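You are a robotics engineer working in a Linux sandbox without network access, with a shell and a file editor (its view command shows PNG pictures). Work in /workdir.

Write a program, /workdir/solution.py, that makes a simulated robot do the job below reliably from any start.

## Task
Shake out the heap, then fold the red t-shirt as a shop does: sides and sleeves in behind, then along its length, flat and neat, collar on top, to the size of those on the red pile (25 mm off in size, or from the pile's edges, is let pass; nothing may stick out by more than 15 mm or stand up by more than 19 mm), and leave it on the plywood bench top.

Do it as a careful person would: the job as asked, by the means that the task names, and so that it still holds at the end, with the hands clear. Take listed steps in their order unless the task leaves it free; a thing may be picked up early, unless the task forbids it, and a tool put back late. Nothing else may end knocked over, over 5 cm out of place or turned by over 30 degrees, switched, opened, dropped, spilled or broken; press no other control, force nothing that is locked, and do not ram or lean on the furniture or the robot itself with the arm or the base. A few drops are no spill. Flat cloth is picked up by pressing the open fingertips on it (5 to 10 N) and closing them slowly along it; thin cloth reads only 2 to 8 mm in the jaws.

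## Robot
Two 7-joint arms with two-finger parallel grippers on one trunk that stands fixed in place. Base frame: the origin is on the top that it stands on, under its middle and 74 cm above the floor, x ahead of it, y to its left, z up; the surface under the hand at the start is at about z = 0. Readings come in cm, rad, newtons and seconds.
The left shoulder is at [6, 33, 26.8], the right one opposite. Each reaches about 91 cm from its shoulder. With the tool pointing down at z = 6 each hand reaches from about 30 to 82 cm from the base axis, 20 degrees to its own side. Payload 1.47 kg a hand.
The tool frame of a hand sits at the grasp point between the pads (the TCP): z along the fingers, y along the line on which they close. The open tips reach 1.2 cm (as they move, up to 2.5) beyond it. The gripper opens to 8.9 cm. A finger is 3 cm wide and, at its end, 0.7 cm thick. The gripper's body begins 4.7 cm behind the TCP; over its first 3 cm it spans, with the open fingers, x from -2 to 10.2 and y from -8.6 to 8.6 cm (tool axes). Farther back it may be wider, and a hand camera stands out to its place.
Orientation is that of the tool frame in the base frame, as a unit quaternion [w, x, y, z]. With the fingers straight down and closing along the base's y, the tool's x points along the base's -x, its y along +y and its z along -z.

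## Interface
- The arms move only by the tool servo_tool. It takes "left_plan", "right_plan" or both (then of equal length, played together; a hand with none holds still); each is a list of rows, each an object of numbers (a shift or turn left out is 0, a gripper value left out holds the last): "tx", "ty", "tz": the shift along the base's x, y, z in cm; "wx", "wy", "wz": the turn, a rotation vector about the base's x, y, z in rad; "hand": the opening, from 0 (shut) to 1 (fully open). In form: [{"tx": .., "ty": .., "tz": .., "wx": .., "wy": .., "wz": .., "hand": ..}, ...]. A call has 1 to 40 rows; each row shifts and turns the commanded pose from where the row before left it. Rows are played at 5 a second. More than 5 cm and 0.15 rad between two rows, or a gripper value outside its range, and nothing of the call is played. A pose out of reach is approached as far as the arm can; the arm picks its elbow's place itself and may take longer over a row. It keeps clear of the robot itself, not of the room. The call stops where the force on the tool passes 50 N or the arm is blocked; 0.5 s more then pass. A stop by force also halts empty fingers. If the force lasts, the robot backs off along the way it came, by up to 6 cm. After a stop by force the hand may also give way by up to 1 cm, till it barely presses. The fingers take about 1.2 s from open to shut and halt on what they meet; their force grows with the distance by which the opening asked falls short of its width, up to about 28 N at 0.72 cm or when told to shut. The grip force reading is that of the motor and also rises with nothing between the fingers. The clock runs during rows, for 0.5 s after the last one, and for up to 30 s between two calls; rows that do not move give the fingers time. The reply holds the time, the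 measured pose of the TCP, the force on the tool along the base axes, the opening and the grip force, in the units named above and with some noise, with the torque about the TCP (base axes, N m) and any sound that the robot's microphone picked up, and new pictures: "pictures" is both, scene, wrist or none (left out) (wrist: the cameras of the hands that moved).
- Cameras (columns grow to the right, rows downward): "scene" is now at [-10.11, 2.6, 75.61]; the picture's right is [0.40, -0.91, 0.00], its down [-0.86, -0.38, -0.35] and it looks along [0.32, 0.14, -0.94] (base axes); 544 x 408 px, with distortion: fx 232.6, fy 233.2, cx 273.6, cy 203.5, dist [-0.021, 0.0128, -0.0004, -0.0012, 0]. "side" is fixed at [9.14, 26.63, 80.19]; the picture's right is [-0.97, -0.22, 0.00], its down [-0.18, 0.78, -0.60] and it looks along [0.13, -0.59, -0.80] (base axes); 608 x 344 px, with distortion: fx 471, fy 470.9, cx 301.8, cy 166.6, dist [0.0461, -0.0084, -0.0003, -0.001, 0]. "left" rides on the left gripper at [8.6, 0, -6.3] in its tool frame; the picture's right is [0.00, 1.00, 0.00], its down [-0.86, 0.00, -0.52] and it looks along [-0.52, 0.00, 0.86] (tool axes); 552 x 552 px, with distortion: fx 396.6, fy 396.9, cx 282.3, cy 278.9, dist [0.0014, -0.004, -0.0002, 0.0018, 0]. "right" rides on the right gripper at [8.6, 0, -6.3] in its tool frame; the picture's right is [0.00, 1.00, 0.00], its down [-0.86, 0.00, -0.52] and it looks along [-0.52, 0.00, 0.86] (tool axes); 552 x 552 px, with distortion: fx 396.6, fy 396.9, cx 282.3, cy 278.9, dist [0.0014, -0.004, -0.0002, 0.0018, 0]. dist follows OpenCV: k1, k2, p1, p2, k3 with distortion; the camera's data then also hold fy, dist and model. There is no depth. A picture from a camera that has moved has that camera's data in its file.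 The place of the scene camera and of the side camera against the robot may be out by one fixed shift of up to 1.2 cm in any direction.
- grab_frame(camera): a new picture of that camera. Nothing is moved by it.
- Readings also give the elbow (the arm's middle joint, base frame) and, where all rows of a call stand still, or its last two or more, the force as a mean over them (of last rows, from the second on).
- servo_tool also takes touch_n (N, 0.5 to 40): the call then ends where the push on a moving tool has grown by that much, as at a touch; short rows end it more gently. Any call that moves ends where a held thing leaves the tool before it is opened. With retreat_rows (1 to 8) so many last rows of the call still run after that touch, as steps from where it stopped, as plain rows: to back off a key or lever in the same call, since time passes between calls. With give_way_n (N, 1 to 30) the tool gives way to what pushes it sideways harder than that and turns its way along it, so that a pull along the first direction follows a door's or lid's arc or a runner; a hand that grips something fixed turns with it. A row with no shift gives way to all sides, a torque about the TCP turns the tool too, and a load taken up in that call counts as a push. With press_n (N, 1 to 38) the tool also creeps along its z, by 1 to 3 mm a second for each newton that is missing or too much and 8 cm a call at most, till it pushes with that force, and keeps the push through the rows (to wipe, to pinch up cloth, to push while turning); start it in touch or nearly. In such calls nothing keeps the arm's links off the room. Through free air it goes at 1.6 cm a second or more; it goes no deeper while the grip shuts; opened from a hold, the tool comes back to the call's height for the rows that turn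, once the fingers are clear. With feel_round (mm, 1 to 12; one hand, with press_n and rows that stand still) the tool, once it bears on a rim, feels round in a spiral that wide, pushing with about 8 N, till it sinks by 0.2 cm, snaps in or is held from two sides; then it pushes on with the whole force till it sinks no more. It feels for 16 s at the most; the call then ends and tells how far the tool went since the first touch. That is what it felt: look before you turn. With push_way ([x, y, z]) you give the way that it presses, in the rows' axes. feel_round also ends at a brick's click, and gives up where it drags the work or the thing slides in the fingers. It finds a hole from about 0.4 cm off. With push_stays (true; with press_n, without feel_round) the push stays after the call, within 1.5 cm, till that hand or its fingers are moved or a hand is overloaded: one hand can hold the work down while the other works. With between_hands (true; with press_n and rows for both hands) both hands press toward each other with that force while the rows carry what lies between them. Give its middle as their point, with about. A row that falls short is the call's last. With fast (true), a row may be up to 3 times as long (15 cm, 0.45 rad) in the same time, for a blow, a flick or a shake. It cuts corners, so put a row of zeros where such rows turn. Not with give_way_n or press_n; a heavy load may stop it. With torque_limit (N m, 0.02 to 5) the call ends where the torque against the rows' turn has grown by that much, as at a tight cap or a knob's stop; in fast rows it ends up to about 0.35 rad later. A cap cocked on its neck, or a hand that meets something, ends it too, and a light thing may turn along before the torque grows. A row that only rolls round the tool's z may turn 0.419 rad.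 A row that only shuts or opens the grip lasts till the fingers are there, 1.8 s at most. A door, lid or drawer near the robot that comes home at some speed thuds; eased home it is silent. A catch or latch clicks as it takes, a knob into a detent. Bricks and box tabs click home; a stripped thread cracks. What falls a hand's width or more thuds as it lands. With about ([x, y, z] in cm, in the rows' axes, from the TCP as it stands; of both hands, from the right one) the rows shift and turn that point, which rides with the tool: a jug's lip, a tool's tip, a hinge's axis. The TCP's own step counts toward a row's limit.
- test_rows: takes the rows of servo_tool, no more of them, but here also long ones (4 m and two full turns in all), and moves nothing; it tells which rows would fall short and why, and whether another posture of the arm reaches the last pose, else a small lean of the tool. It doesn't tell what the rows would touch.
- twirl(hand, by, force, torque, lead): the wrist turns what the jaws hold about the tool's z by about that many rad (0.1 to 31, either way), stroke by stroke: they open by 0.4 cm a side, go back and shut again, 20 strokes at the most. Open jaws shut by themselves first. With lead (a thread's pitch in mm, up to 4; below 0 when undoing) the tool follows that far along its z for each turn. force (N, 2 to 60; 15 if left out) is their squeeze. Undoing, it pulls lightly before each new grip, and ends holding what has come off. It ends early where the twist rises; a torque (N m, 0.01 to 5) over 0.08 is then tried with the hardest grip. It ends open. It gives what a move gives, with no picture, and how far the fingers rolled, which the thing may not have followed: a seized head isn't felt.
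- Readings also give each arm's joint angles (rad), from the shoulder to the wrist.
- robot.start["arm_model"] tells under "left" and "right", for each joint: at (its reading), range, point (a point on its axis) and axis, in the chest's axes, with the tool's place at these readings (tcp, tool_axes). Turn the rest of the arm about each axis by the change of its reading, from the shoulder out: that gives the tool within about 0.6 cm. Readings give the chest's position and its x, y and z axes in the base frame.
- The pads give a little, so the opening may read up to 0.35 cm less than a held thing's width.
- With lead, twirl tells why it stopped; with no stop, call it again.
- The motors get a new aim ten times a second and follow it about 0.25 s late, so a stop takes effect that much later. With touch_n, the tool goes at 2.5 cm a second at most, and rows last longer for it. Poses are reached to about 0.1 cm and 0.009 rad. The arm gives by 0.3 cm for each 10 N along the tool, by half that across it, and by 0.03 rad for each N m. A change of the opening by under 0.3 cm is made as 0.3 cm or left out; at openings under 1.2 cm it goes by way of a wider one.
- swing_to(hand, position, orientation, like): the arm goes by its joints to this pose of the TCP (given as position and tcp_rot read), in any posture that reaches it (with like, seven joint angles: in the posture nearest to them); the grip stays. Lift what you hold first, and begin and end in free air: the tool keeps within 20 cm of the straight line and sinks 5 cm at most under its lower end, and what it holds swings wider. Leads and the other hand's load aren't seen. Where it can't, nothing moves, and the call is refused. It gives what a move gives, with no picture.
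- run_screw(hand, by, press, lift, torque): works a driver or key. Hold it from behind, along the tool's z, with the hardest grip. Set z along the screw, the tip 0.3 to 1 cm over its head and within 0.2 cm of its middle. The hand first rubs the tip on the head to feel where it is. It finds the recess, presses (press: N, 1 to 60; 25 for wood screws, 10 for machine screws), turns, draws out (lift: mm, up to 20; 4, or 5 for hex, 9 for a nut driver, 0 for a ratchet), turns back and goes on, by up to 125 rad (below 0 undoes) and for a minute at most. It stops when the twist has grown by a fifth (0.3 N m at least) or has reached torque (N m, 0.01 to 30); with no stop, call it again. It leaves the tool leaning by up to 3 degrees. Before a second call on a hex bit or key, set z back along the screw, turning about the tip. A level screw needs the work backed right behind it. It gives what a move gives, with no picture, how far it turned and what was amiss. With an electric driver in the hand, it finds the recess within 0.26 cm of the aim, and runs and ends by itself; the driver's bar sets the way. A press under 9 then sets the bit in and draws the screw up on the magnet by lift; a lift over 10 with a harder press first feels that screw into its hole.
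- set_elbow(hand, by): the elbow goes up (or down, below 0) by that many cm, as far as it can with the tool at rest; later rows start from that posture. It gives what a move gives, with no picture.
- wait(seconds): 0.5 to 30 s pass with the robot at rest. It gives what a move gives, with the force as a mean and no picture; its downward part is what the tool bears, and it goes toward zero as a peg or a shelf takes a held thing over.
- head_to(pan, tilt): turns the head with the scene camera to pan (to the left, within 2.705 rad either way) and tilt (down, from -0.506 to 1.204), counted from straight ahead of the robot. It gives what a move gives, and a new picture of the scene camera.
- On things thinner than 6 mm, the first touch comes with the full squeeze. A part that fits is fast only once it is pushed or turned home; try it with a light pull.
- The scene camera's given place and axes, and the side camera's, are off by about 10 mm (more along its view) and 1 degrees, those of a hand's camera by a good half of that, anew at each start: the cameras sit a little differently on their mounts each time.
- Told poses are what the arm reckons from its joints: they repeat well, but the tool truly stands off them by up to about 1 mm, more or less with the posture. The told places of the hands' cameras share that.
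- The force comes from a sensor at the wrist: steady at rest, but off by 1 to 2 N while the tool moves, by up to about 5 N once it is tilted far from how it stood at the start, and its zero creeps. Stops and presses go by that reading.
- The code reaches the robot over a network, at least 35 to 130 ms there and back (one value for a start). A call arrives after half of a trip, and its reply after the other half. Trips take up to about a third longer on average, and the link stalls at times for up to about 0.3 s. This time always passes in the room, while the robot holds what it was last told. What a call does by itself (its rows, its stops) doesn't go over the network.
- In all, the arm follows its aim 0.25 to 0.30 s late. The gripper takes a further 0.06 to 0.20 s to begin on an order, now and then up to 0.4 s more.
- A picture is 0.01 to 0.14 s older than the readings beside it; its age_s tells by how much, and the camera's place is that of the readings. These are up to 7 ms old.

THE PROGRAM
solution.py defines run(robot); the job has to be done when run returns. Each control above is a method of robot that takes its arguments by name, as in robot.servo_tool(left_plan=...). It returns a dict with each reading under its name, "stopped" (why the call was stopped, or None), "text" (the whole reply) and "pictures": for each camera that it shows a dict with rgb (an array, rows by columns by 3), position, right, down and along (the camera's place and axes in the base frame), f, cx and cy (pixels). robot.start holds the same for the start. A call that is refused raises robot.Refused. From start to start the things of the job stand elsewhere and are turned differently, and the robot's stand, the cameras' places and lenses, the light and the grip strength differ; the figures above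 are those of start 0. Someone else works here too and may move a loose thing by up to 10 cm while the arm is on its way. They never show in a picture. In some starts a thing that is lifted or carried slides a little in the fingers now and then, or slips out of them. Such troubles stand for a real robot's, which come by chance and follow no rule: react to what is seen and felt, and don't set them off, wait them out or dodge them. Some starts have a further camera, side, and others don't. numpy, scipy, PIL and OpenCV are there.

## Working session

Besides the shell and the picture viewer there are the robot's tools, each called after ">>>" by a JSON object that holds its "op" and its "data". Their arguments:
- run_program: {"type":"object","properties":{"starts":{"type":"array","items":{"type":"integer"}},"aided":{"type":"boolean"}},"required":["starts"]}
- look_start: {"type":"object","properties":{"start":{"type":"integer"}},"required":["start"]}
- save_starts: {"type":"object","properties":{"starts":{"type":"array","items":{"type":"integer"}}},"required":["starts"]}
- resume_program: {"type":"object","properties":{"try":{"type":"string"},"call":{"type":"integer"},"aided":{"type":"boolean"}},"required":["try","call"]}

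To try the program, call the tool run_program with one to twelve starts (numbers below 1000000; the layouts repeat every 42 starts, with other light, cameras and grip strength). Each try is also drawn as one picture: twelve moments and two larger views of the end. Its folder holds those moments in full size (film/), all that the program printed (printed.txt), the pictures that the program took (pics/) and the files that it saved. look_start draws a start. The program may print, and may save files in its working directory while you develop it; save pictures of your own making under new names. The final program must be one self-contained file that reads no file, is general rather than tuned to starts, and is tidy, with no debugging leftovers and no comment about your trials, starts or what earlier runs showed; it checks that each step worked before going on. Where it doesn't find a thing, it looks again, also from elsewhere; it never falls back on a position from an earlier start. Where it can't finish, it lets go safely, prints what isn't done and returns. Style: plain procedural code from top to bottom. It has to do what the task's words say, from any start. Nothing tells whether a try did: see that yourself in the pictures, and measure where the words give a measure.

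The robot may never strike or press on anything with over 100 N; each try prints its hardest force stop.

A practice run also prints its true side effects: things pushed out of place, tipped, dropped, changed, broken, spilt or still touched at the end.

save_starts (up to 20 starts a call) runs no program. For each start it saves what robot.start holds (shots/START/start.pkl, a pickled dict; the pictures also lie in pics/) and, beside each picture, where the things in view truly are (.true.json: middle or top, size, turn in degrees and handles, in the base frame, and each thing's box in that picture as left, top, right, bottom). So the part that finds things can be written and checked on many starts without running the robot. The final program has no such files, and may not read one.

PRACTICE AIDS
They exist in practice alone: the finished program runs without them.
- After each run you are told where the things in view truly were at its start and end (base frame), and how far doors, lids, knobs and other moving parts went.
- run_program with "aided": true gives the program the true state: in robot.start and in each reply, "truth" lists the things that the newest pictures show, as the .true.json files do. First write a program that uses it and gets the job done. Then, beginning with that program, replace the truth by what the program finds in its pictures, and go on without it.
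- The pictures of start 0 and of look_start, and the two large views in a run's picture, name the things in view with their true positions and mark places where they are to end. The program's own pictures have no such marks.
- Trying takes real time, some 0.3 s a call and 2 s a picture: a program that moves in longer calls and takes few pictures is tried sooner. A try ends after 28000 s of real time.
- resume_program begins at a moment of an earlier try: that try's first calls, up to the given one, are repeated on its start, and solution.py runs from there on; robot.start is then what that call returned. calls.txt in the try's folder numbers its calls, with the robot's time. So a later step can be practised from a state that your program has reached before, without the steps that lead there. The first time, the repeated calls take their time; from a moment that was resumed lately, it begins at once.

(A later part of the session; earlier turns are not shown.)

```bash
cd /workdir; cat dev/p/0_head* dev/p/1_arms*
```

```text
"""Shake out the red t-shirt and fold it to the size of the shirts on the red pile.

Lengths are in cm, places in the base frame.
"""
from itertools import product

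import cv2
import numpy as np
from scipy.spatial.transform import Rotation

HANDS = ("left", "right")
SIDE = {"left": 1, "right": -1}
OTHER = {"left": "right", "right": "left"}
UP = np.array([0.0, 0.0, 1.0])
FULL_OPENING = 8.88
LENGTH = 68.7    # of the t-shirt
NEAREST = 22.0   # how close to the trunk the hands can hold it up
TAPER = 2.0      # how much narrower the hem's half is folded, so that it stays hidden
PATIENCE = 900   # seconds after which the work is not begun anew

NOW = {}    # the robot's latest readings
ROOM = {}   # what is known of the bench and the things on it


class Mishap(Exception):
    """A step did not work; the text says how."""


def unit(v):
    return v / (np.linalg.norm(v, axis=-1, keepdims=True) + 1e-9)


def dot(a, b):
    return (a * b).sum(-1)


def over(v):
    return np.maximum(v, 0.0)


def angle(a, b):
    return np.degrees(np.arccos(np.clip(dot(unit(np.asarray(a, float)), unit(np.asarray(b, float))), -1, 1)))


def between(value, limits, margin):
    """The value nearest to the given one that keeps a margin from both limits, or else their middle."""
    return float(np.clip(value, min(limits[0] + margin, np.mean(limits)), max(limits[1] - margin, np.mean(limits))))


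def at_height(p, z):
    return np.array([p[0], p[1], z], float)


# ---------------------------------------------------------------- choosing poses

def tool_axes(yaw, tilt, roll):
    """The fingers lean by tilt toward the heading yaw; at roll 0 the camera is on that side."""
    angles = np.stack(np.broadcast_arrays(yaw, 180.0 - tilt, roll + 180.0), -1).reshape(-1, 3)
    return Rotation.from_euler("ZYZ", angles, degrees=True).as_matrix()


AXES = np.concatenate([tool_axes(np.arange(0, 360, 10), 0, 0),
                       tool_axes(*np.meshgrid(np.arange(0, 360, 15), np.r_[20, 13:105:13], np.arange(0, 360, 30)))])
CAMERA_SIDE, JAW_LINE, FINGERS = AXES[:, :, 0], AXES[:, :, 1], AXES[:, :, 2]
HAND_BALLS = np.array([[0, 0, -24.6], [0, 0, -18], [0, 0, -12], [-6, 0, -11], [10, 0, -8], [0, 4, -6], [0, -4, -6], [0, 0, -0.5]])
BALL_RADII = np.array([7.0, 7.5, 9.5, 7.5, 6.5, 6.0, 5.5, 5.0, 5.0, 3.0, 3.5, 3.0, 3.0, 1.5])


def shoulder_of(hand):
    return np.array([6.0, 33.0 * SIDE[hand], 26.8])


def arm_balls(hand, elbow, wrist, p, R):
    """The middles of balls that cover an arm, from the shoulder to the fingers."""
    upper = [shoulder_of(hand) + t * (elbow - shoulder_of(hand)) for t in (0.3, 0.65, 1)]
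    lower = [elbow + t * (wrist - elbow) for t in (0.35, 0.7, 1)]
    return np.concatenate([np.stack(upper + lower, -2), p[..., None, :] + HAND_BALLS @ np.swapaxes(R, -1, -2)], -2)


def into_walls(balls):
    radii = BALL_RADII[:, None]
    return (over(ROOM["low"] + radii - balls) + over(balls + radii - ROOM["high"])).max((-1, -2))


def into_things(balls):
    return sum(over(BALL_RADII - np.linalg.norm(over(low - balls) + over(balls - high), axis=-1))[..., 3:].max(-1)
               for low, high in ROOM["boxes"].values())


def into_each_other(balls, others):
    squares = dot(balls, balls)[..., None] - 2 * balls @ np.swapaxes(others, -1, -2) + dot(others, others)[..., None, :]
    gaps = np.sqrt(over(squares)) - BALL_RADII[:, None] - BALL_RADII
    return over(2.0 - gaps.min((-1, -2)))


def posture(hand, p, R):
    """For tool poses, with the elbow up: the arm's balls, the span from shoulder to wrist and the joint angles."""
    upper_arm, forearm = 29.77, 35.12
    along = R[..., 2]
    reach = p - 24.65 * along - shoulder_of(hand)
    fore, offset = unit(p - shoulder_of(hand)) - 0.5 * UP, 0.0
    for _ in range(8):
        offset = unit(offset + 2.0 * unit(fore - dot(fore, along)[..., None] * along))
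        wrist = reach - 7.6 * offset
        span = np.linalg.norm(wrist, axis=-1)
        out = unit(wrist * [1, 1, 0])
        s = np.clip(span, 8.0, upper_arm + forearm - 0.04)
        rise = np.arcsin(wrist[..., 2] / span) + np.arccos((upper_arm ** 2 + s * s - forearm ** 2) / (2 * upper_arm * s))
        pitch = rise - np.arccos((s * s - upper_arm ** 2 - forearm ** 2) / (2 * upper_arm * forearm)) - 0.2225
        fore = np.cos(pitch)[..., None] * out + np.sin(pitch)[..., None] * UP
    elbow = upper_arm * (np.cos(rise)[..., None] * out + np.sin(rise)[..., None] * UP)
    hinge, across = np.cross(along, offset), np.cross(out, UP)
    sense = -SIDE[hand]
    joints = np.stack([sense * np.arctan2(out[..., 1], out[..., 0]), 1.3935 - rise, 0 * rise, rise - pitch + 0.1775,
                       sense * np.arctan2(dot(np.cross(across, hinge), fore), dot(across, hinge)),
                       np.arccos(np.clip(dot(fore, along), -1, 1)),
                       sense * np.arctan2(dot(np.cross(offset, R[..., 0]), along), dot(offset, R[..., 0]))], -1)
    return arm_balls(hand, shoulder_of(hand) + elbow, shoulder_of(hand) + wrist, p, R), span, joints


def strain(hand, p, R):
    """How far tool poses go beyond the arm's easy range or into the room and its things; with their balls and joint angles."""
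    balls, span, joints = posture(hand, p, R)
    cost = into_walls(balls) + into_things(balls) + 0.1 * over(span - 57.0) + 2 * over(span - 62.5) + over(21.0 - span)
    cost += 0.3 * over(-3.0 - balls[..., 2, 0]) + 0.2 * over(24.0 - np.linalg.norm((balls[..., 5, :] - shoulder_of(hand))[..., :2], axis=-1))
    cost += 10 * (over(abs(joints[..., [0, 4, 6]]) - [2.2, 2.0, 2.5]).sum(-1) + over(abs(joints[..., 5] - 1.45) - 0.9))
    return cost, balls, joints


def options_at(hand, point, dislike, offset, count):
    """The best poses that bring the tool's point offset to point. dislike rates each of AXES, in degrees."""
    allowed = dislike < dislike.min() + 90
    R = AXES[allowed]
    p = np.asarray(point, float) - R @ np.asarray(offset, float)
    cost, balls, joints = strain(hand, p, R)
    cost = dislike[allowed] + 25 * cost + 3 * abs(joints[:, 6])
    best = np.argsort(cost)[:count]
    return {"p": p[best], "R": R[best], "cost": cost[best], "balls": balls[best], "joints": joints[best]}


def easiest_way(hand, stations, others, effort):
    """Which of the options to take at each station, for little strain and little joint travel, clear of the other arm."""
    before, total, links = posture(hand, *pose(hand))[2][None], np.zeros(1), []
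    before[0, 6] = NOW[hand + "_joint angles"][6]
    for station, other in zip(stations, others):
        joints = station["joints"]
        costs = total + effort * (dot(joints, joints)[:, None] - 2 * joints @ before.T + dot(before, before))
        links.append(costs.argmin(1))
        before, total = joints, costs.min(1) + station["cost"] + (0 if other is None else 25 * into_each_other(station["balls"], other))
    picks = [total.argmin()]
    for link in links[:0:-1]:
        picks.insert(0, link[picks[0]])
    return picks


def choose_poses(ways, dislikes, offset=(0, 0, 0), effort=3.0):
    """Legs that lead a point of each tool through the points of its way. dislikes holds, by hand, a rating for each point."""
    stations = {hand: [options_at(hand, *at, offset, 300) for at in zip(ways[hand], dislikes[hand])] for hand in ways}
    count = len(next(iter(ways.values())))
    balls = {hand: [None if hand in ways else posture(hand, *pose(hand))[0]] * count for hand in HANDS}
    legs = [{} for _ in range(count)]
    for hand in (list(ways) * 2)[:2 * len(ways) - 1]:
        for k, pick in enumerate(easiest_way(hand, stations[hand], balls[OTHER[hand]], effort)):
            legs[k][hand], balls[hand][k] = (stations[hand][k]["p"][pick], stations[hand][k]["R"][pick]), stations[hand][k]["balls"][pick]
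    return legs


def choose_pose(hand, point, dislike, offset=(0, 0, 0)):
    station = options_at(hand, point, dislike, offset, 100)
    pick = easiest_way(hand, [station], [None], 3.0)[0]
    return station["p"][pick], station["R"][pick]


def off_line(directions, line):
    return 90 - abs(90 - angle(directions, line))


def easy_pose(hand, point):
    """A pose with the fingers as far down as is easy and the camera on the side away from the shoulder."""
    out = unit((np.asarray(point) - shoulder_of(hand)) * [1, 1, 0])
    return choose_pose(hand, point, 0.5 * angle(FINGERS, -UP) + off_line(JAW_LINE, np.cross(out, UP)))


def rest_pose(hand):
    return easy_pose(hand, (43.0, 31.0 * SIDE[hand], 34.0))


# ---------------------------------------------------------------- moving

DETOURS = np.array([[0, 0, 0], [6, 0, 0], [13, 0, 0], [-7, 0, 0], [0, 0, 10], [4, 10, 0], [4, -10, 0]], float)


def call(robot, control, **arguments):
    try:
        NOW.update(getattr(robot, control)(**arguments))
    except robot.Refused as refusal:
        raise Mishap(f"{control} was refused: {refusal}")


def pose(hand):
    w, x, y, z = NOW[hand + "_tcp_rot"]
    return np.array(NOW[hand + "_position"], float), Rotation.from_quat([x, y, z, w]).as_matrix()


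def shifted(hand, by):
    p, R = pose(hand)
    return p + by, R


def holds(hand):
    return 0.1 < NOW[hand + "_grip_width"] < 2.5 and NOW[hand + "_grasp_force"] > 0.8


def turn_about(axis, angles):
    K = np.cross(np.eye(3), axis)
    return np.eye(3) + np.sin(angles)[..., None, None] * K + (1 - np.cos(angles))[..., None, None] * (K @ K)


def chain(hand, joints):
    """For rows of joint angles: the tool's pose, and a point on each joint's axis and that axis."""
    model = ROOM["arms"][hand]
    R, t = np.eye(3), np.zeros((len(joints), 3)) + NOW["chest position"]
    points, axes = [], []
    for point, axis, change in zip(np.array(model["point"]), unit(np.array(model["axis"])), (joints - model["at"]).T):
        points.append(t + R @ point)
        R = R @ turn_about(axis, change)
        axes.append(R @ axis)
        t = points[-1] - R @ point
    return t + R @ np.array(model["tcp"]), R @ np.transpose(model["tool_axes"]), np.stack(points, 1), np.stack(axes, 1)


def rehearse(hand, joints, p, R):
    """Follow paths as the arm's servo does. Gives, along each, the joint angles, the balls and the shortfall."""
    joints = np.tile(joints, (len(p), 1))
    low, high = np.transpose(ROOM["arms"][hand]["range"])
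    trace = []
    for k in range(p.shape[1]):
        for _ in range(2):
            tcp, axes_now, points, axes = chain(hand, joints)
            error = np.c_[p[:, k] - tcp, 15 * np.cross(axes_now, R[:, k], axis=1).sum(-1)]
            J = np.concatenate([np.cross(axes, tcp[:, None] - points), 30 * axes], -1)
            step = J @ np.linalg.solve(J.swapaxes(1, 2) @ J + np.eye(6), error[..., None])
            joints = np.clip(joints + np.clip(step[..., 0], -0.4, 0.4), low + 0.1, high - 0.03)
        trace.append((joints, arm_balls(hand, points[:, 3], points[:, 5], p[:, k], R[:, k]), np.linalg.norm(error, axis=1)))
    return [np.stack(item, 1) for item in zip(*trace)]


def route(start, goal, detour, long_way, n):
    """n + 1 poses from start to goal, bent aside by detour, the tool rolling the short or the long way round."""
    t = np.linspace(0, 1, n + 1)
    p = start[0] + np.outer(t, goal[0] - start[0]) + np.outer(4 * t * (1 - t), detour)
    fingers = start[1][:, 2], goal[1][:, 2]
    leaning = turn_about(unit(np.cross(*fingers)), t * np.radians(angle(*fingers))) @ start[1]
    rest = leaning[-1].T @ goal[1]
    roll = np.arctan2(rest[1, 0], rest[0, 0])
    return p, leaning @ turn_about(UP, t * (roll - long_way * np.copysign(2 * np.pi, roll)))


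def row_count(way, step):
    p, R = way
    turn = np.sqrt(((R[1:] - R[:-1]) ** 2).sum((1, 2)) / 2).max() * (len(p) - 1)
    return int(np.ceil(max(np.linalg.norm(np.diff(p, axis=0), axis=1).max() * (len(p) - 1) / step, turn / 0.33, 0.01) - 1e-6))


def plan_leg(at, joints, leg):
    """The rows of one leg for both hands. at and joints, the state before it, are brought up to date."""
    goal = {hand: leg.get(hand, at[hand]) for hand in HANDS}
    ways, traces, costs = {}, {}, {}
    for hand in HANDS:
        free = hand in leg and "step" not in leg
        rolls = (0, 1) if dot(at[hand][1][:, 0], goal[hand][1][:, 0]) < 0.5 else (0,)
        ways[hand] = [(detour, long_way) for detour in DETOURS[:None if free else 1] for long_way in rolls]
    n = 1 + max(row_count(route(at[hand], goal[hand], *ways[hand][-1], 12), 7.0) for hand in HANDS)
    for hand in HANDS:
        p, R = map(np.array, zip(*[route(at[hand], goal[hand], *way, n) for way in ways[hand]]))
        traces[hand] = _, balls, short = rehearse(hand, joints[hand], p[:, 1:], R[:, 1:])
        trouble = 3 * into_walls(balls) + into_things(balls) + over(short - 1.0) + 0.3 * over(-6.0 - balls[..., 2, 0])
        costs[hand] = trouble.sum(1) + [0.06 * np.linalg.norm(detour) + long_way for detour, long_way in ways[hand]]
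    clash = into_each_other(traces["left"][1][:, None], traces["right"][1][None]).sum(-1)
    total = costs["left"][:, None] + costs["right"] + clash
    best = dict(zip(HANDS, np.unravel_index(total.argmin(), total.shape)))
    n = max([leg.get("rows", 1)] + [row_count(route(at[hand], goal[hand], *ways[hand][best[hand]], 12), leg.get("step", 9.0)) for hand in HANDS])
    rows = {}
    for hand in HANDS:
        depth = into_walls(traces[hand][1][best[hand]])
        log_plan(hand, depth, traces[hand][2][best[hand]], traces[hand][1][best[hand]], clash[best['left'], best['right']], ways[hand][best[hand]])  # DEV
        if depth.max() > max(3.0, depth[0] + 0.5):
            raise Mishap(f"the {hand} arm has no room")
        p, R = route(at[hand], goal[hand], *ways[hand][best[hand]], n)
        steps = np.c_[np.diff(p, axis=0), Rotation.from_matrix(R[1:] @ R[:-1].swapaxes(1, 2)).as_rotvec()]
        rows[hand] = [dict(zip(("tx", "ty", "tz", "wx", "wy", "wz"), step)) for step in steps.tolist()]
        if hand in leg.get("open", {}):
            rows[hand][0]["hand"] = float(leg["open"][hand] / FULL_OPENING)
        at[hand], joints[hand] = goal[hand], traces[hand][0][best[hand], -1]
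    return rows


def swing(robot, hand, p, R):
    """Swing an arm to a pose, into the posture with the elbow up and the wrist unwound."""
    x, y, z, w = Rotation.from_matrix(R).as_quat().tolist()
    call(robot, "swing_to", hand=hand, position=p.tolist(), orientation=[w, x, y, z], like=posture(hand, p, R)[2].tolist())


def move(robot, *legs, pictures="none", **options):
    """Play legs one after the other and return the new pictures.

    A leg holds a pose under each moving hand's name. It may hold "open" (the opening, by hand), "rows" (their least
    number) and "step" (cm a row; such a leg is kept straight).
    """
    for hand in HANDS:
        if abs(NOW[hand + "_joint angles"][2]) > 1.1 and pose(hand)[0][2] > 20 and not holds(hand):
            swing(robot, hand, *pose(hand))
        sag = posture(hand, *pose(hand))[0][2] - NOW[hand + "_elbow"]
        if np.linalg.norm(sag) > 11.0 and sag[2] > 1.5:
            call(robot, "set_elbow", hand=hand, by=float(sag[2]))
    at = {hand: pose(hand) for hand in HANDS}
    joints = {hand: np.array(NOW[hand + "_joint angles"]) for hand in HANDS}
    plans = {hand: [] for hand in HANDS if any(hand in leg or hand in leg.get("open", {}) for leg in legs)}
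    for leg in legs:
        rows = plan_leg(at, joints, leg)
        for hand in plans:
            plans[hand] += rows[hand]
    count = max(map(len, plans.values()))
    for first in range(0, count, 40):
        part = {hand + "_plan": rows[first:first + 40] for hand, rows in plans.items()}
        fast = any(np.linalg.norm([row["tx"], row["ty"], row["tz"]]) > 4.99
                   or np.linalg.norm([row["wx"], row["wy"], row["wz"]]) > 0.149 for rows in part.values() for row in rows)
        call(robot, "servo_tool", **part, **options, fast=fast, pictures=pictures if first + 40 >= count else "none")
        if NOW["stopped"] and not ("touch_n" in options and "as much as was asked" in NOW["stopped"]):
            raise Mishap("a move " + NOW["stopped"].split(";")[0])
    return {name: dict(picture, name=name, readings=dict(NOW, pictures=None)) for name, picture in NOW["pictures"].items()}
```

```bash
cd /workdir; cat dev/p/2_eyes* dev/p/3_survey*
```

```text
# ---------------------------------------------------------------- seeing

LENS = np.array([8.6, 0.0, -6.3])             # a hand camera's place in its tool frame
GAZE = AXES @ np.array([-0.33, 0.0, 0.94])    # the middle of what it sees ahead of the fingers


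def view_pose(hand, eye, target):
    return choose_pose(hand, eye, 2 * angle(GAZE, np.subtract(target, eye)), LENS)


def camera_axes(picture):
    return np.array([picture["right"], picture["down"], picture["along"]], float)


def camera_matrix(picture):
    return np.array([[picture["f"], 0, picture["cx"]], [0, picture.get("fy", picture["f"]), picture["cy"]], [0, 0, 1.0]])


def project(picture, points):
    seen = (np.asarray(points, float) - picture["position"]) @ camera_axes(picture).T
    x, y = (np.clip(seen[..., k] / np.maximum(seen[..., 2], 1e-3), -2, 2) for k in (0, 1))
    k1, k2, p1, p2, k3 = picture.get("dist", np.zeros(5))
    r2 = x * x + y * y
    gain = 1 + r2 * (k1 + r2 * (k2 + r2 * k3))
    bent = np.stack([x * gain + 2 * p1 * x * y + p2 * (r2 + 2 * x * x), y * gain + p1 * (r2 + 2 * y * y) + 2 * p2 * x * y], -1)
    K = camera_matrix(picture)
    return bent * [K[0, 0], K[1, 1]] + K[:2, 2]


def rays(picture, pixels):
    flat = cv2.undistortPoints(np.asarray(pixels, float).reshape(-1, 1, 2), camera_matrix(picture),
                               np.asarray(picture.get("dist", np.zeros(5)), float)).reshape(-1, 2)
    return unit(np.c_[flat, np.ones(len(flat))] @ camera_axes(picture))


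def behind_robot(picture):
    """The pixels of a picture that the robot covers."""
    if "covered" in picture:
        return picture["covered"]
    covered = np.zeros(picture["rgb"].shape[:2], np.uint8)
    readings = picture["readings"]
    balls = [((4.0 - 0.15 * z, 0.0, z), 4.5) for z in range(0, 60, 4)]
    for hand in HANDS:
        p, R, points, _ = chain(hand, np.array([readings[hand + "_joint angles"]]))
        arm = list(zip(arm_balls(hand, points[:, 3], points[:, 5], p, R)[0], np.minimum(BALL_RADII, 7.0) + 0.5))
        balls += [(at_height(shoulder_of(hand), z), 7.0) for z in range(2, 28, 5)] + (arm[:5] if hand == picture["name"] else arm)
    for middle, radius in balls:
        seen = camera_axes(picture) @ (np.asarray(middle) - picture["position"])
        if seen[2] > max(radius, 0.55 * np.linalg.norm(seen)):
            size = picture["f"] * radius / seen[2] * np.sqrt(np.linalg.norm(seen) / seen[2])
            cv2.circle(covered, project(picture, middle).astype(int).tolist(), int(size), 1, -1)
    if picture["name"] in HANDS:
        half = readings[picture["name"] + "_grip_width"] / 22
        side = np.array([[half + 0.10, 0.10], [half + 0.20, 0.45], [half + 0.38, 0.75]])
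        outline = np.r_[side, side[::-1] * [-1, 1]] * picture["f"] + [picture["cx"], picture["cy"]]
        cv2.fillPoly(covered, [outline.astype(np.int32)], 1)
    picture["covered"] = covered > 0
    return picture["covered"]


def log_colours(picture):
    if "colours" not in picture:
        picture["colours"] = np.log(cv2.GaussianBlur(picture["rgb"].astype(np.float32), (0, 0), 0.8) + 4)
    return picture["colours"]


def cleaned(mask, size=3):
    return cv2.morphologyEx(mask.astype(np.uint8), cv2.MORPH_OPEN, cv2.getStructuringElement(cv2.MORPH_ELLIPSE, (size, size)))


def red(picture):
    return cv2.morphologyEx(cleaned(log_colours(picture) @ [1, -1.55, 0.55] > 0.4), cv2.MORPH_CLOSE, np.ones((3, 3), np.uint8))


def warmth(picture):
    return cv2.blur(log_colours(picture) @ [1, -1.25, 0.25], (3, 3))


def grey(picture):
    return cleaned(warmth(picture) < ROOM["wood"][picture["name"]] - 0.075, 5)


def brightness(picture):
    return log_colours(picture) @ [0.6, 0.3, 0.1]


def grid(xs, ys, z):
    return np.stack(np.broadcast_arrays(np.asarray(xs, float)[:, None], np.asarray(ys, float), z), -1)


def sample(picture, values, points):
    """A picture's values at a grid of points in the room; NaN where a point is not in view."""
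    uv = project(picture, points).astype(np.float32)
    values = np.where(behind_robot(picture), np.nan, values).astype(np.float32)
    return cv2.remap(values, uv[..., 0], uv[..., 1], cv2.INTER_LINEAR, borderValue=np.nan)


def merged(pictures, quality, points):
    """The mean of a quality, such as red, over the pictures that show each point."""
    layers = np.array([sample(picture, quality(picture), points) for picture in pictures])
    count = np.isfinite(layers).sum(0)
    return np.where(count > 0, np.nansum(layers, 0) / np.maximum(count, 1), np.nan)


def blobs(mask, least):
    """The connected parts of a mask that have at least so many cells, the largest first."""
    count, labels, stats, _ = cv2.connectedComponentsWithStats(mask.astype(np.uint8), connectivity=4)
    return [labels == k for k in 1 + np.argsort(-stats[1:, 4]) if stats[k, 4] >= least]


def rectangle(points):
    """The smallest rectangle round level points: its middle, long axis, length, width and corners."""
    box = cv2.boxPoints(cv2.minAreaRect(np.asarray(points)[:, :2].astype(np.float32))).astype(float)
    long, short = sorted((box[1] - box[0], box[2] - box[1]), key=np.linalg.norm, reverse=True)
    return {"middle": at_height(box.mean(0), 0), "axis": at_height(unit(long), 0), "length": np.linalg.norm(long),
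            "width": np.linalg.norm(short), "corners": box}


def set_box(name, points, top, margin=0.0):
    """Note something that the arms have to keep clear of."""
    ROOM["boxes"][name] = at_height(points.min(0) - margin, -10.0), at_height(points.max(0) + margin, top)


# ---------------------------------------------------------------- the bench and the things on it

def look_round(robot, height):
    """Pictures of the whole bench from the hands' cameras."""
    pictures = []
    for eye, target in (((50, 24), (34, 8)), ((48, 32), (24, 55)), ((50, 33), (52, 72)), ((52, 26), (68, 16))):
        leg = {hand: view_pose(hand, (eye[0], eye[1] * SIDE[hand], height), (target[0], target[1] * SIDE[hand], 0)) for hand in HANDS}
        pictures += move(robot, dict(leg, open=dict.fromkeys(HANDS, 0.0), rows=6), pictures="wrist").values()
    return pictures


def open_ahead(pictures, far):
    """Whether two pictures agree on a floor beyond the bench's far edge; if not, a wall is taken to stand there."""
    floor = grid(np.arange(far + 25, far + 90), np.arange(-40, 40), -74.0)
    layers = [sample(picture, brightness(picture), floor) for picture in pictures]
    layers = [cv2.GaussianBlur(layer, (7, 7), 1.5) for layer in layers]
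    layers = [layer - cv2.blur(layer, (11, 1)) for layer in layers]
    both = np.isfinite(layers[0] + layers[1])
    log('  floor', both.sum(), np.corrcoef(layers[0][both], layers[1][both])[0, 1].round(2), layers[0][both].std().round(4))  # DEV
    return both.sum() > 500 and np.corrcoef(layers[0][both], layers[1][both])[0, 1] > 0.5


def find_things(pictures):
    """Note the bench's edges, and return roughly where the heap, the pile and the basket (or None) are."""
    ROOM["wood"] = {picture["name"]: np.percentile(warmth(picture)[:320][red(picture)[:320] == 0], 65) for picture in pictures[:2]}
    points = grid(np.arange(-10, 90, 0.5), np.arange(-110, 110, 0.5), 0.0)
    x, y = points[..., 0], points[..., 1]
    greys, reds = merged(pictures, grey, points), merged(pictures, red, points)
    top = blobs(cleaned((greys < 0.3) | (np.isnan(greys) & (x < 25) & (abs(y) < 48)), 7), 4000)
    if not top:
        raise Mishap("the bench was not seen")
    far = np.percentile(np.where(top[0], x, 0).max(0)[abs(y[0]) < 40], 60)
    spans = [np.percentile(y[top[0] & (abs(x - strip) < 4)], [0.5, 99.5]) for strip in (4.0, far - 6)]
    ends = np.array([max(spans[0][0], spans[1][0]), min(spans[0][1], spans[1][1])])
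    ROOM.update(far=far, ends=ends, open_ahead=open_ahead(pictures[-2:], far))
    ROOM["low"][1], ROOM["high"][1] = ends
    ROOM["low"][0], ROOM["high"][0] = (-20.0, far + 40) if ROOM["open_ahead"] else (-32.0, far - 0.5)
    on_bench = (x < far - 1.5) & (y > ends[0] + 1) & (y < ends[1] - 1)
    cloths = [points[blob] for blob in blobs(cleaned((reds > 0.5) & on_bench, 7), 800)[:2]]
    if len(cloths) < 2:
        raise Mishap("the heap and the pile were not both seen")
    heap, pile = sorted(cloths, key=len)
    baskets = blobs(cleaned((greys > 0.6) & on_bench & (x > 10), 21), 800)
    DEV['maps'] = greys, reds  # DEV
    return heap, pile, points[baskets[0]] if baskets else None


def top_of(pictures, quality, near, heights):
    """The rectangle of a thing's top, at the one of the heights where the pictures agree best on its outline."""
    xs, ys = near[0] + np.arange(-30, 30, 0.3), near[1] + np.arange(-26, 26, 0.3)
    masks = []
    for picture in pictures:
        rows, columns = np.indices(picture["rgb"].shape[:2])[:, ::4, ::4]
        ray = rays(picture, np.stack([columns, rows], -1))
        foot = picture["position"] - ray * picture["position"][2] / np.minimum(ray[:, 2:], -0.01)
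        inside = (foot[:, 0] < ROOM["far"] - 1) & (abs(foot[:, 1] - ROOM["ends"].mean()) < np.ptp(ROOM["ends"]) / 2 - 1)
        inside = cv2.resize(inside.reshape(rows.shape).astype(np.uint8), picture["rgb"].shape[1::-1], interpolation=cv2.INTER_NEAREST)
        masks.append(np.where(inside | (quality is red), quality(picture), np.nan))
    layers = [np.array([sample(picture, mask, grid(xs, ys, z)) for picture, mask in zip(pictures, masks)]) for z in heights]
    best = int(np.argmin([np.nanmean(abs(layer[0] - layer[-1])) for layer in layers]))
    parts = blobs(cleaned((layers[best] > 0.5).any(0) & ~(layers[best] < 0.5).any(0), 11), 3000)
    if not parts:
        raise Mishap("a thing on the bench was not seen from close by")
    points = grid(xs, ys, heights[best])
    part = min(parts, key=lambda part: np.linalg.norm(points[part].mean(0)[:2] - near[:2]))
    return dict(rectangle(points[part]), top=heights[best])


def look_closely(robot, near, level=0.0, height=55.0):
    """Two pictures of a place on the bench from above."""
    hand = "left" if near[1] > 0 else "right"
    outward = unit((near - shoulder_of(hand)) * [1, 1, 0])
    eye = at_height(near + outward * max(6.0, 44.0 - np.linalg.norm((near - shoulder_of(hand))[:2])), height)
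    p, R = view_pose(hand, eye, at_height(near, level + 5.0))
    aside = 6.0 * np.cross(UP, outward)
    first = move(robot, {hand: (p + aside, R), OTHER[hand]: rest_pose(OTHER[hand]), "open": {hand: 0.0}}, pictures="wrist")
    return [first[hand], move(robot, {hand: (p - aside, R), "rows": 4}, pictures="wrist")[hand]]


def survey(robot, height):
    """Find the bench, the heap, the pile and the basket, and measure the last two."""
    heap, pile, basket = find_things(look_round(robot, height))
    log('  bench', ROOM['far'], ROOM['ends'], ROOM['open_ahead'], 'heap', heap.mean(0), len(heap), 'pile', pile.mean(0), len(pile), 'basket', None if basket is None else basket.mean(0))  # DEV
    pile_side = int(pile[:, 1].mean() > heap[:, 1].mean())
    beyond = ROOM["ends"][1 - pile_side] + np.array([4.0, 60.0]) * (1 - 2 * pile_side)
    set_box("beyond", np.c_[[-20.0, 90.0], beyond], 6.0)
    set_box("further", np.c_[[-20.0, 90.0], beyond + 10 * (1 - 2 * pile_side)], 45.0)
    ROOM["high" if pile_side == 0 else "low"][1] = beyond[1]
    set_box("shirt", heap, 15.0, 1.0)
    ROOM["shirt"] = flat(heap)
    ROOM["pile"] = top_of(look_closely(robot, pile.mean(0)), red, pile.mean(0), np.arange(1.0, 10.0, 0.4))
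    set_box("pile", ROOM["pile"]["corners"], ROOM["pile"]["top"] + 3.0, 1.0)
    ROOM["basket"] = None if basket is None else top_of(look_closely(robot, basket.mean(0)), grey, basket.mean(0), np.arange(4.0, 14.0, 0.4))
    log('  pile', {k: np.round(v, 1).tolist() for k, v in ROOM['pile'].items() if k != 'corners'}, '\n  basket', {k: np.round(v, 2).tolist() for k, v in (ROOM['basket'] or {}).items() if k != 'corners'}, '\n ', [(t['centre'], t['yaw']) for t in (truth('folded'), truth('washing')) if t])  # DEV


def plan_work():
    """Choose where the shirt is spread, the hand on the collar's side, and between which limits the last fold is to end.

    The folded shirt ends where its hem lay, next to the pile and clear of the basket's place.
    """
    basket, (low, high) = ROOM["basket"], ROOM["boxes"]["pile"]
    side = np.sign(ROOM["ends"].sum() - low[1] - high[1])
    first, last = (high[1] + 3, ROOM["ends"][1] - 2) if side > 0 else (low[1] - 3, ROOM["ends"][0] + 2)
    size = ROOM["pile"]["length"] + 1.7, ROOM["pile"]["width"] + 0.4
    clear = side * (side * basket["corners"][:, 1]).min() if basket else last
    ROOM.update(free=sorted([first, last]), size=size, collar=HANDS[int(side < 0)],
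                middle=between(0.0, sorted([first + 3 * side, last]), LENGTH / 2 + 1),
                last=np.array([first + side, clear - side * (size[0] + 2.5)])[::int(side)],
                lay_end=ROOM["far"] - 3.5 if ROOM["open_ahead"] else min(ROOM["far"] - 9.0, 63.0))
    log('  work', {k: np.round(ROOM[k], 1).tolist() for k in ('free', 'size', 'middle', 'lay_end', 'last')})  # DEV


# ---------------------------------------------------------------- making room

def find_basket(robot, near):
    """Where the basket stands now, close to near, the middle of its foot."""
    basket, pictures = ROOM["basket"], look_closely(robot, near, near[2])
    size = np.round(np.array([basket["width"], basket["length"]]) / 0.3).astype(int)
    finds = []
    for height, turn in product([0.0] if near[2] < 2 else near[2] - np.array([0.0, 1.3, 2.6]), np.radians(np.arange(-24, 25, 3))):
        R = turn_about(UP, turn) @ np.array([basket["axis"], np.cross(UP, basket["axis"]), UP]).T
        points = at_height(near, height) + grid(np.arange(-30, 30, 0.3), np.arange(-27, 27, 0.3), basket["top"]) @ R.T
        layer = np.nan_to_num(merged(pictures, grey, points) - 0.6)
        sums = [cv2.boxFilter(layer, -1, (size + more).tolist(), normalize=False, borderType=cv2.BORDER_CONSTANT) for more in (-10, 0, 10)]
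        score = (2 * sums[1] - sums[0] - sums[2]) / (10 * size.sum())
        finds.append((score.max(), points.reshape(-1, 3)[score.argmax()] - basket["top"] * UP, R[:, 0]))
    score, foot, axis = max(finds, key=lambda find: find[0])
    log('  basket at', round(score, 2), foot, np.degrees(np.arctan2(axis[1], axis[0])).round(), (truth('washing') or {}).get('centre'))  # DEV
    if score < 0.35:
        raise Mishap("the basket was not seen")
    return foot, axis


def basket_way(foot, goal):
    """Where the basket's foot goes on a way round the front of the bench, a little above what lies beneath."""
    half = np.ptp(ROOM["basket"]["corners"], axis=0) / 2
    front = max(ROOM["far"] - half[0] - 4.0, foot[0], goal[0])
    corners = np.array([foot[:2], [front, foot[1]], [front, goal[1]], goal[:2]])
    along = np.r_[0, np.cumsum(np.linalg.norm(np.diff(corners, axis=0), axis=1))]
    steps = np.linspace(0, along[-1], int(along[-1] / 6.0) + 2)
    way = np.c_[np.interp(steps, along, corners[:, 0]), np.interp(steps, along, corners[:, 1]), np.full(len(steps), 2.5)]
    for name in ("pile", "shirt"):
        low, high = ROOM["boxes"][name]
        above = ((way[:, :2] + half > low[:2]) & (way[:, :2] - half < high[:2])).all(1)
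        for step in steps[above]:
            way[:, 2] = np.maximum(way[:, 2], high[2] + 2.0 - 0.7 * over(abs(steps - step) - 7.0))
    return way


def carry_basket(robot, foot, axis, goal):
    """Take the basket by its rim and set the middle of its foot on goal. Gives where the foot came to rest."""
    basket = ROOM["basket"]
    way = np.r_[[foot], basket_way(foot, goal), [goal + 2.5 * UP]]
    choices = []
    for hand, side, turn in np.ndindex(2, 2, 2):
        hand, rim, jaws = HANDS[hand], (1 - 2 * side) * np.cross(UP, axis), (1 - 2 * turn) * np.cross(UP, axis)
        R = np.array([np.cross(UP, jaws), jaws, -UP]).T
        places = way + rim * (basket["width"] / 2 - 0.6) + (basket["top"] - 1.8) * UP
        cost, _, joints = strain(hand, places, np.broadcast_to(R, (len(way), 3, 3)))
        choices.append((cost.max() + 0.2 * abs(joints[:, 6]).max(), hand, places, R))
    cost, hand, places, R = min(choices, key=lambda choice: choice[0])
    log('  basket choices', [round(float(c[0]), 1) for c in choices], 'heights', way[:, 2])  # DEV
    aside = easy_pose(OTHER[hand], (40.0, -34.0 * SIDE[hand], 62.0))
    move(robot, {hand: (places[0] + 18 * UP, R), OTHER[hand]: aside, "open": {hand: 5.0}})
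    move(robot, {hand: (places[0] + 6 * UP, R), "step": 4.0})
    move(robot, {hand: (places[0], R), "step": 0.5}, touch_n=8.0)
    if NOW["stopped"] or not (move(robot, {"open": {hand: 0.0}}) or holds(hand)):
        raise Mishap("the basket's rim was missed")
    move(robot, *[{hand: (p, R), "step": 8.0} for p in places[1:-1]], {hand: (places[-1], R), "step": 3.0})
    move(robot, {hand: shifted(hand, -5.0 * UP), "step": 0.5}, touch_n=7.0)
    foot = foot + pose(hand)[0] - places[0]
    log('  set down at', foot)  # DEV
    move(robot, {"open": {hand: 5.0}, "rows": 3}, {hand: shifted(hand, 16 * UP), "step": 6.0})
    return foot


def move_basket(robot, goal):
    """Bring the basket to goal. Its home is where it was last found standing before it was carried off."""
    basket = ROOM["basket"]
    for _ in range(5):
        try:
            basket["foot"], axis = find_basket(robot, basket["foot"])
            if np.linalg.norm((basket["foot"] - goal)[:2]) < 3.0:
                return
            if goal is not basket["home"] and np.linalg.norm((basket["foot"] - basket["home"])[:2]) < 12.0:
                basket["home"] = basket["foot"]
            basket["foot"] = carry_basket(robot, basket["foot"], axis, goal)
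        except Mishap as mishap:
            print("Trying again:", mishap)
            log('MISHAP', mishap)  # DEV
            hand = min(HANDS, key=lambda hand: tips(hand)[2])
            if holds(hand):
                move(robot, {hand: shifted(hand, -12.0 * UP), "step": 0.5}, touch_n=7.0)
            if tips(hand)[2] < 25 and np.linalg.norm((tips(hand) - basket["foot"])[:2]) > 22:
                basket["foot"] = at_height(tips(hand), 0.0)
            move(robot, *release())
    raise Mishap("the basket could not be moved")
```

```bash
cd /workdir; cat dev/p/4_shirt*
```

```text
# ---------------------------------------------------------------- reading the lying shirt
# Places on the bench are complex numbers here, x + iy; so are places on the shirt: up from the hem + i * across.

CUT = np.array([0, 24.2j, 40 + 24.3j, 38.2 + 28.8j, 50 + 37j, 62 + 21.4j, 67.2 + 10j, 68.7 + 8.2j, 67.1 + 5.5j, 66.4])   # half the outline
NECK_RIB = np.array([[65.6 + 9j, 63.6 + 8.1j, 61.7 + 6.5j, 60.2 + 4.5j], [65.6 + 6.6j, 64.2 + 5.9j, 62.9 + 4.7j, 62 + 3.2j]])   # on the front only
SLEEVE_SEAM = np.array([[60.5 + 21j, 56 + 20.5j, 50 + 20.8j, 44.5 + 22.3j]])


def flat(p):
    return np.asarray(p)[..., 0] + 1j * np.asarray(p)[..., 1]


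def solid(z, height=0.0):
    return np.stack(np.broadcast_arrays(np.real(z), np.imag(z), height), -1).astype(float)


def traced(corners):
    """Points 1 cm apart round a clockwise outline, and the outward direction at each."""
    corners = np.r_[corners, corners[0]]
    along = np.r_[0, np.cumsum(abs(np.diff(corners)))]
    points = np.interp(np.arange(0.5, along[-1]), along, corners)
    ahead = np.roll(points, -1) - np.roll(points, 1)
    return points, 1j * ahead / (abs(ahead) + 1e-9)


OUTLINE, OUTWARD = traced(np.r_[CUT, CUT[-2:0:-1].conj()])
TELLING = np.where(OUTLINE.real > 60, 1.0, np.where(abs(OUTLINE.imag) > 24.2, 0.7, 0.4))   # how much a part tells of the shirt's place


def shirt_in(pictures):
    """The places on the bench that the shirt covers, and its rim as far as that is in view; None if it is not seen."""
    points = grid(np.arange(5.0, ROOM["far"] + 8, 0.25), np.arange(*ROOM["ends"], 0.25), 0.4)
    low, high = ROOM["boxes"]["pile"]
    reds = np.where(((points > low - 1.0) & (points < high + 1.0)).all(-1), np.nan, merged(pictures, red, points))
    parts = blobs(cleaned(reds > 0.45, 3), 1000)
    if not parts:
        return None
    mask, places = parts[0].astype(np.uint8), flat(points)
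    columns, rows = max(cv2.findContours(mask, cv2.RETR_EXTERNAL, cv2.CHAIN_APPROX_NONE)[0], key=len)[::-1, 0].T
    rim, outward = traced(cv2.blur(np.c_[places[rows, columns].real, places[rows, columns].imag], (1, 3)) @ [1, 1j])
    cells = (rim - places[0, 0]) / 0.25
    cells = np.round(cells.real).astype(int), np.round(cells.imag).astype(int)
    seen = cv2.dilate(np.isnan(reds).astype(np.uint8), np.ones((7, 7), np.uint8))[cells] == 0
    disc = cv2.getStructuringElement(cv2.MORPH_ELLIPSE, (41, 41)).astype(np.float32)
    fill = cv2.filter2D(mask.astype(np.float32), -1, disc / disc.sum(), borderType=cv2.BORDER_CONSTANT)[cells]
    if seen.sum() < 20:
        return None
    return {"places": places[parts[0]], "area": mask.sum() / 16, "rim": rim[seen], "outward": outward[seen], "fill": fill[seen],
            "seen": seen.mean(), "pictures": pictures}


def settle(shirt, weights, origin, turn):
    """Shift and turn the weighted parts of the outline onto the rim. Gives the new origin and turn, and how well each point fits."""
    points, outward = OUTLINE[weights > 0], OUTWARD[weights > 0]
    fits = np.zeros(len(OUTLINE))
    for reach in (3.0, 3.0, 2.0, 2.0, 1.5, 1.5):
        placed = origin + turn * points
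        gaps = abs(placed[:, None] - shirt["rim"]) + 6 * over(abs(turn * outward[:, None] - shirt["outward"]) - 0.45)
        nearest = gaps.argmin(1)
        fits[weights > 0] = 1 / (1 + (gaps.min(1) / reach) ** 4)
        normal, pivot, trust = shirt["outward"][nearest].conj(), placed.mean(), (weights * fits)[weights > 0]
        effects = np.c_[normal.real, -normal.imag, (0.05j * (placed - pivot) * normal).real]
        step = np.linalg.solve(effects.T * trust @ effects + 0.3 * np.eye(3), effects.T * trust @ ((shirt["rim"][nearest] - placed) * normal).real)
        origin, turn = pivot + step[0] + 1j * step[1] + (origin - pivot) * np.exp(0.05j * step[2]), turn * np.exp(0.05j * step[2])
    return origin, turn, fits


def placings(shirt):
    """The likeliest ways in which the whole outline may lie along parts of the rim, as origin and turn."""
    pivot = 50.0
    needed = shirt["outward"][:, None] / OUTWARD
    rim, point = np.indices(needed.shape).reshape(2, -1)
    steps = np.round(np.degrees(np.angle(needed.ravel())) / 4).astype(int)
    corner, votes = shirt["rim"].mean() - 60 - 60j, np.zeros(90 * 120 * 120)
    for slant in range(-4, 5):
        step = (steps + slant) % 90
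        place = shirt["rim"][rim] - np.exp(1j * np.radians(4 * np.arange(90)))[step] * (OUTLINE[point] - pivot) - corner
        cell = (step * 120 + np.clip(place.real, 0, 119).astype(int)) * 120 + np.clip(place.imag, 0, 119).astype(int)
        votes += np.bincount(cell, TELLING[point], len(votes))
    votes = np.array([cv2.GaussianBlur(layer, (0, 0), 1.0)[3:-3, 3:-3] for layer in votes.reshape(90, 120, 120).astype(np.float32)])
    found = []
    for _ in range(6):
        step, row, column = np.unravel_index(votes.argmax(), votes.shape)
        turn = np.exp(1j * np.radians(4 * step))
        found.append((corner + row + 3.5 + 1j * (column + 3.5) - pivot * turn, turn))
        votes[np.arange(step - 4, step + 5) % 90, max(row - 9, 0):row + 10, max(column - 9, 0):column + 10] = 0
    return found


def beside_seams(picture, origin, turn, seams, reach, step, gap):
    """How light the cloth is left of seams, on them and right of them, for each shift of the seams up to reach."""
    lines = np.array([np.interp(np.linspace(0, 3, 24), range(4), seam) for seam in seams])
    aside = gap * 1j * np.exp(1j * np.angle(np.gradient(lines, axis=1))).ravel()
    shifts = flat(grid(*[np.arange(-reach, reach + 0.01, step)] * 2, 0)).reshape(-1, 1)
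    return [100 * sample(picture, log_colours(picture)[..., 0], solid(origin + turn * (lines.ravel() + shifts + k * aside), 0.4)) for k in (-1, 0, 1)]


def seam_depth(pictures, origin, turn, side):
    """How much darker the cloth is along one sleeve's seam than close beside it, in percent."""
    depths = [0.0]
    for picture in pictures:
        left, on, right = beside_seams(picture, origin, turn, SLEEVE_SEAM.real + 1j * side * SLEEVE_SEAM.imag, 0.9, 0.15, 0.5)
        depths.append(np.median(np.nan_to_num(np.minimum(left, right) - on, nan=-1.0), axis=1).max())
    return max(depths)


def neck_rib(pictures, origin, turn, side):
    """How much darker the cloth is along both edges of the front's neck rib, on one side, than beside them, in percent."""
    seams, depths = NECK_RIB.real + 1j * side * NECK_RIB.imag, [0.0]
    for picture, twist in product(pictures, np.exp(1j * np.radians([-14, -7, 0, 7, 14]))):
        left, on, right = beside_seams(picture, origin, turn, seams.mean() + (seams - seams.mean()) * twist, 1.6, 0.13, 0.4)
        dips = np.clip(np.nan_to_num((left + right) / 2 - on, nan=-1.0), -4.0, 4.0)
        depths.append(dips.reshape(len(dips), 2, -1).mean(-1).min(1).max())
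    return max(depths)


def read_cut(shirt):
    """How the shirt lies, if its collar and shoulders lie open: its origin, its turn, and how well each shoulder is seen."""
    finds = []
    for start in placings(shirt):
        origin, turn, whole = settle(shirt, TELLING, *start)
        origin, turn, fits = settle(shirt, 1.0 * (OUTLINE.real > 55), origin, turn)
        shoulders = {side: fits[(side * OUTLINE.imag > 0) & (OUTLINE.real > 61)].mean() for side in (1, -1)}
        seam = max(seam_depth(shirt["pictures"], origin, turn, side) for side in (1, -1))
        if max(shoulders.values()) > 0.75:
            finds.append((whole @ TELLING + 3 * min(seam, 6.0), {"origin": origin, "turn": turn, "shoulders": shoulders}))
    log('  cuts', [(round(f[0]), np.round(list(f[1]['shoulders'].values()), 2).tolist()) for f in sorted(finds, key=lambda f: -f[0])[:4]])  # DEV
    score, cut = max(finds, key=lambda find: find[0], default=(0, None))
    return cut if score > 79 else None


def read_spread(shirt, held):
    """Where the near side's fold begins and ends on the shirt that lies across the bench, and whether it lies ready, front up.

    held is where its far shoulder was let go.
    """
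    side, line = SIDE[ROOM["collar"]], ROOM["size"][1] / 2 + 0.7
    top = (OUTLINE.real > 62.5) & (side * OUTLINE.imag > -9)
    weights = top + 0.15 * ((OUTLINE.real > 55) & (side * OUTLINE.imag > 19))
    highest, grip = shirt["rim"][(side * shirt["rim"].imag).argmax()], 63.0 - 14.0j * side
    starts = [(highest + shift - turn * 67.5, turn)
              for turn in 1j * side * np.exp(1j * np.radians([-20, -10, 0, 10, 20])) for shift in np.arange(-12.0, 13.0, 4.0)]
    origin, turn, fits = max((settle(shirt, weights, *start) for start in starts),
                             key=lambda find: find[2] @ weights - 0.8 * min(over(abs(find[0] + find[1] * grip - held) - 4.0), 8.0))
    corner = corner_of(shirt, -0.8 - 1j * side)[0]
    ring = shirt["rim"][abs(abs(shirt["rim"] - corner) - (24.2 - line + TAPER / 2)) < 1.0]
    edge, inward = edge_at(shirt, max(ring, key=lambda place: place.real - side * place.imag, default=corner))
    shoulder, hem = origin + turn * (62.8 + 1j * side * line), edge + 2.0 * inward
    rib = neck_rib(shirt["pictures"], origin, turn, side)
    log('  spread', np.round(origin, 1), np.degrees(np.angle(turn)).round(1), 'fits', fits[top].mean().round(2), 'off', round(abs(origin + turn * grip - held), 1), 'area', round(shirt['area']), 'hem', np.round([corner, hem, (hem - origin) / turn], 1), 'length', round(abs(shoulder - hem), 1), 'rib', round(float(rib), 1), true_front_up())  # DEV
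    if fits[top].mean() < 0.7 or shirt["area"] < 1950:
        raise Mishap("the shirt does not lie spread out")
    return {"shoulder": shoulder, "hem": hem, "ready": rib > 1.8 and abs(shoulder - hem) > 57.5}


def corner_of(shirt, way):
    """The corner of the lying shirt that is farthest along way, the sharper the better, and the direction from it inward."""
    tip = shirt["rim"][((shirt["rim"] / way).real * abs(way) - 14 * shirt["fill"]).argmax()]
    return edge_at(shirt, tip)


def edge_at(shirt, place):
    """The point of the shirt's rim that is nearest to a place, and the direction from it inward."""
    tip = shirt["rim"][abs(shirt["rim"] - place).argmin()]
    inward = shirt["places"][abs(shirt["places"] - tip) < 6.0].mean() - tip
    return tip, inward / abs(inward)


def creases(pictures, points):
    """How much the shading changes from place to place on a grid of points, in percent; the worst few are left out."""
    changes = []
    for picture in pictures:
        shade = 100 * sample(picture, log_colours(picture)[..., 0], points)
        seen = np.isfinite(shade)
        fine, broad = (cv2.GaussianBlur(np.nan_to_num(shade), (0, 0), blur) / (cv2.GaussianBlur(np.float32(seen), (0, 0), blur) + 1e-6) for blur in (1.5, 7))
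        changes.append(seen * abs(fine - broad))
    return np.percentile(np.max(changes, axis=0), 98)


def measure(shirt):
    """The rectangle of the folded shirt: its middle, the direction of its collar and its size; and how neat it is."""
    along = 1j * SIDE[ROOM["collar"]]
    for _ in range(2):
        rim, outward = shirt["rim"] / along, shirt["outward"] / along
        flanks = [rim[side * outward.imag > 0.9] for side in (1, -1)]
        if min(map(len, flanks)) < 15:
            raise Mishap("the shirt has no straight sides")
        slopes = np.array([np.polyfit(flank.real, flank.imag, 1)[0] for flank in flanks])
        along *= np.exp(1j * slopes.mean())
    rim, outward = shirt["rim"] / along, shirt["outward"] / along
    reaches = [(rim / way).real[(outward / way).real > 0.7] for way in (1, -1, 1j, -1j)]
    if min(map(len, reaches)) < 10:
        raise Mishap("the shirt has no square ends")
    edges = top, bottom, left, right = [np.percentile(reach, share) for reach, share in zip(reaches, (90, 50, 50, 50))]
    beyond = max((rim / way).real.max() - edge for way, edge in zip((1, -1, 1j, -1j), edges))
    middle, collar = along * (top - bottom + 1j * (left - right)) / 2, 1.0 * (OUTLINE.real > 65.5)
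    origin, turn, fits = settle(shirt, collar, middle + along * ((top + bottom) / 2 - 68.2), along)
    face = along * flat(grid(np.arange(2.0 - bottom, top - 12.0, 0.25), np.arange(2.0 - right, left - 2.0, 0.25), 0))
    found = {"middle": middle, "along": along, "length": top + bottom, "width": left + right, "beyond": beyond,
             "collar": fits @ collar / collar.sum(), "rib": min(neck_rib(shirt["pictures"], origin, turn, side) for side in (1, -1)),
             "creases": creases(shirt["pictures"], solid(face, 1.0))}
    log('  measured', {k: np.round(v, 2 if k in ('collar', 'along') else 1).item() for k, v in found.items()}, 'taper', round(float(np.diff(slopes)[0] * -68), 1), 'neck', np.round((origin + turn * 66.4 - middle) / along, 1), 'spreads', [np.round(np.percentile(r, [0, 10, 90, 100]) - np.median(r), 1).tolist() for r in reaches])  # DEV
    return found


def relief(pictures, folded):
    """Places on the folded shirt and its height there: that at which pictures taken a little apart agree on the knit."""
    half = folded["length"] / 2, folded["width"] / 2
    own = flat(grid(*[np.arange(-size - 7.0, size + 7.0, 0.1) for size in half], 0))
    places, heights, agreement = folded["middle"] + folded["along"] * own, np.arange(-1.0, 7.0, 0.15), []
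    shades = [np.log(picture["rgb"].astype(np.float32) @ np.float32([0.7, 0.2, 0.1]) + 4) for picture in pictures]
    knits = [np.clip(cv2.GaussianBlur(shade, (0, 0), 0.7) - cv2.GaussianBlur(shade, (0, 0), 3.5), -0.03, 0.03) for shade in shades]
    for height in heights:
        layers = np.nan_to_num([sample(picture, knit, solid(places, height)) for picture, knit in zip(pictures, knits)])
        shared, each = (cv2.GaussianBlur(power, (0, 0), 8.0)[::5, ::5] for power in (layers.sum(0) ** 2, (layers ** 2).sum(0)))
        agreement.append(shared / (each + 1e-9))
    found = cv2.medianBlur(heights[np.argmax(agreement, 0)].astype(np.float32), 5)
    outside = np.maximum(abs(own.real) - half[0], abs(own.imag) - half[1])[::5, ::5]
    DEV['relief'] = found - np.median(found[outside > 3.0]), outside, np.max(agreement, 0)  # DEV
    return places[::5, ::5][outside < -1.8], found[outside < -1.8] - np.median(found[outside > 3.0])


def faults(folded, length, width, loose):
    """What is amiss with the folded shirt. loose is what may be off in size, and stick out, in cm."""
    checks = {"its length is off": abs(folded["length"] - length) > loose[0],
              "its width is off": abs(folded["width"] - width) > loose[0],
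              "something sticks out": folded["beyond"] > loose[1],
              "its collar does not lie flat on top": folded["collar"] < 0.8 or folded["rib"] < 1.5,
              "it is creased": folded["creases"] > 15.0}
    return ", ".join(fault for fault, found in checks.items() if found)
```

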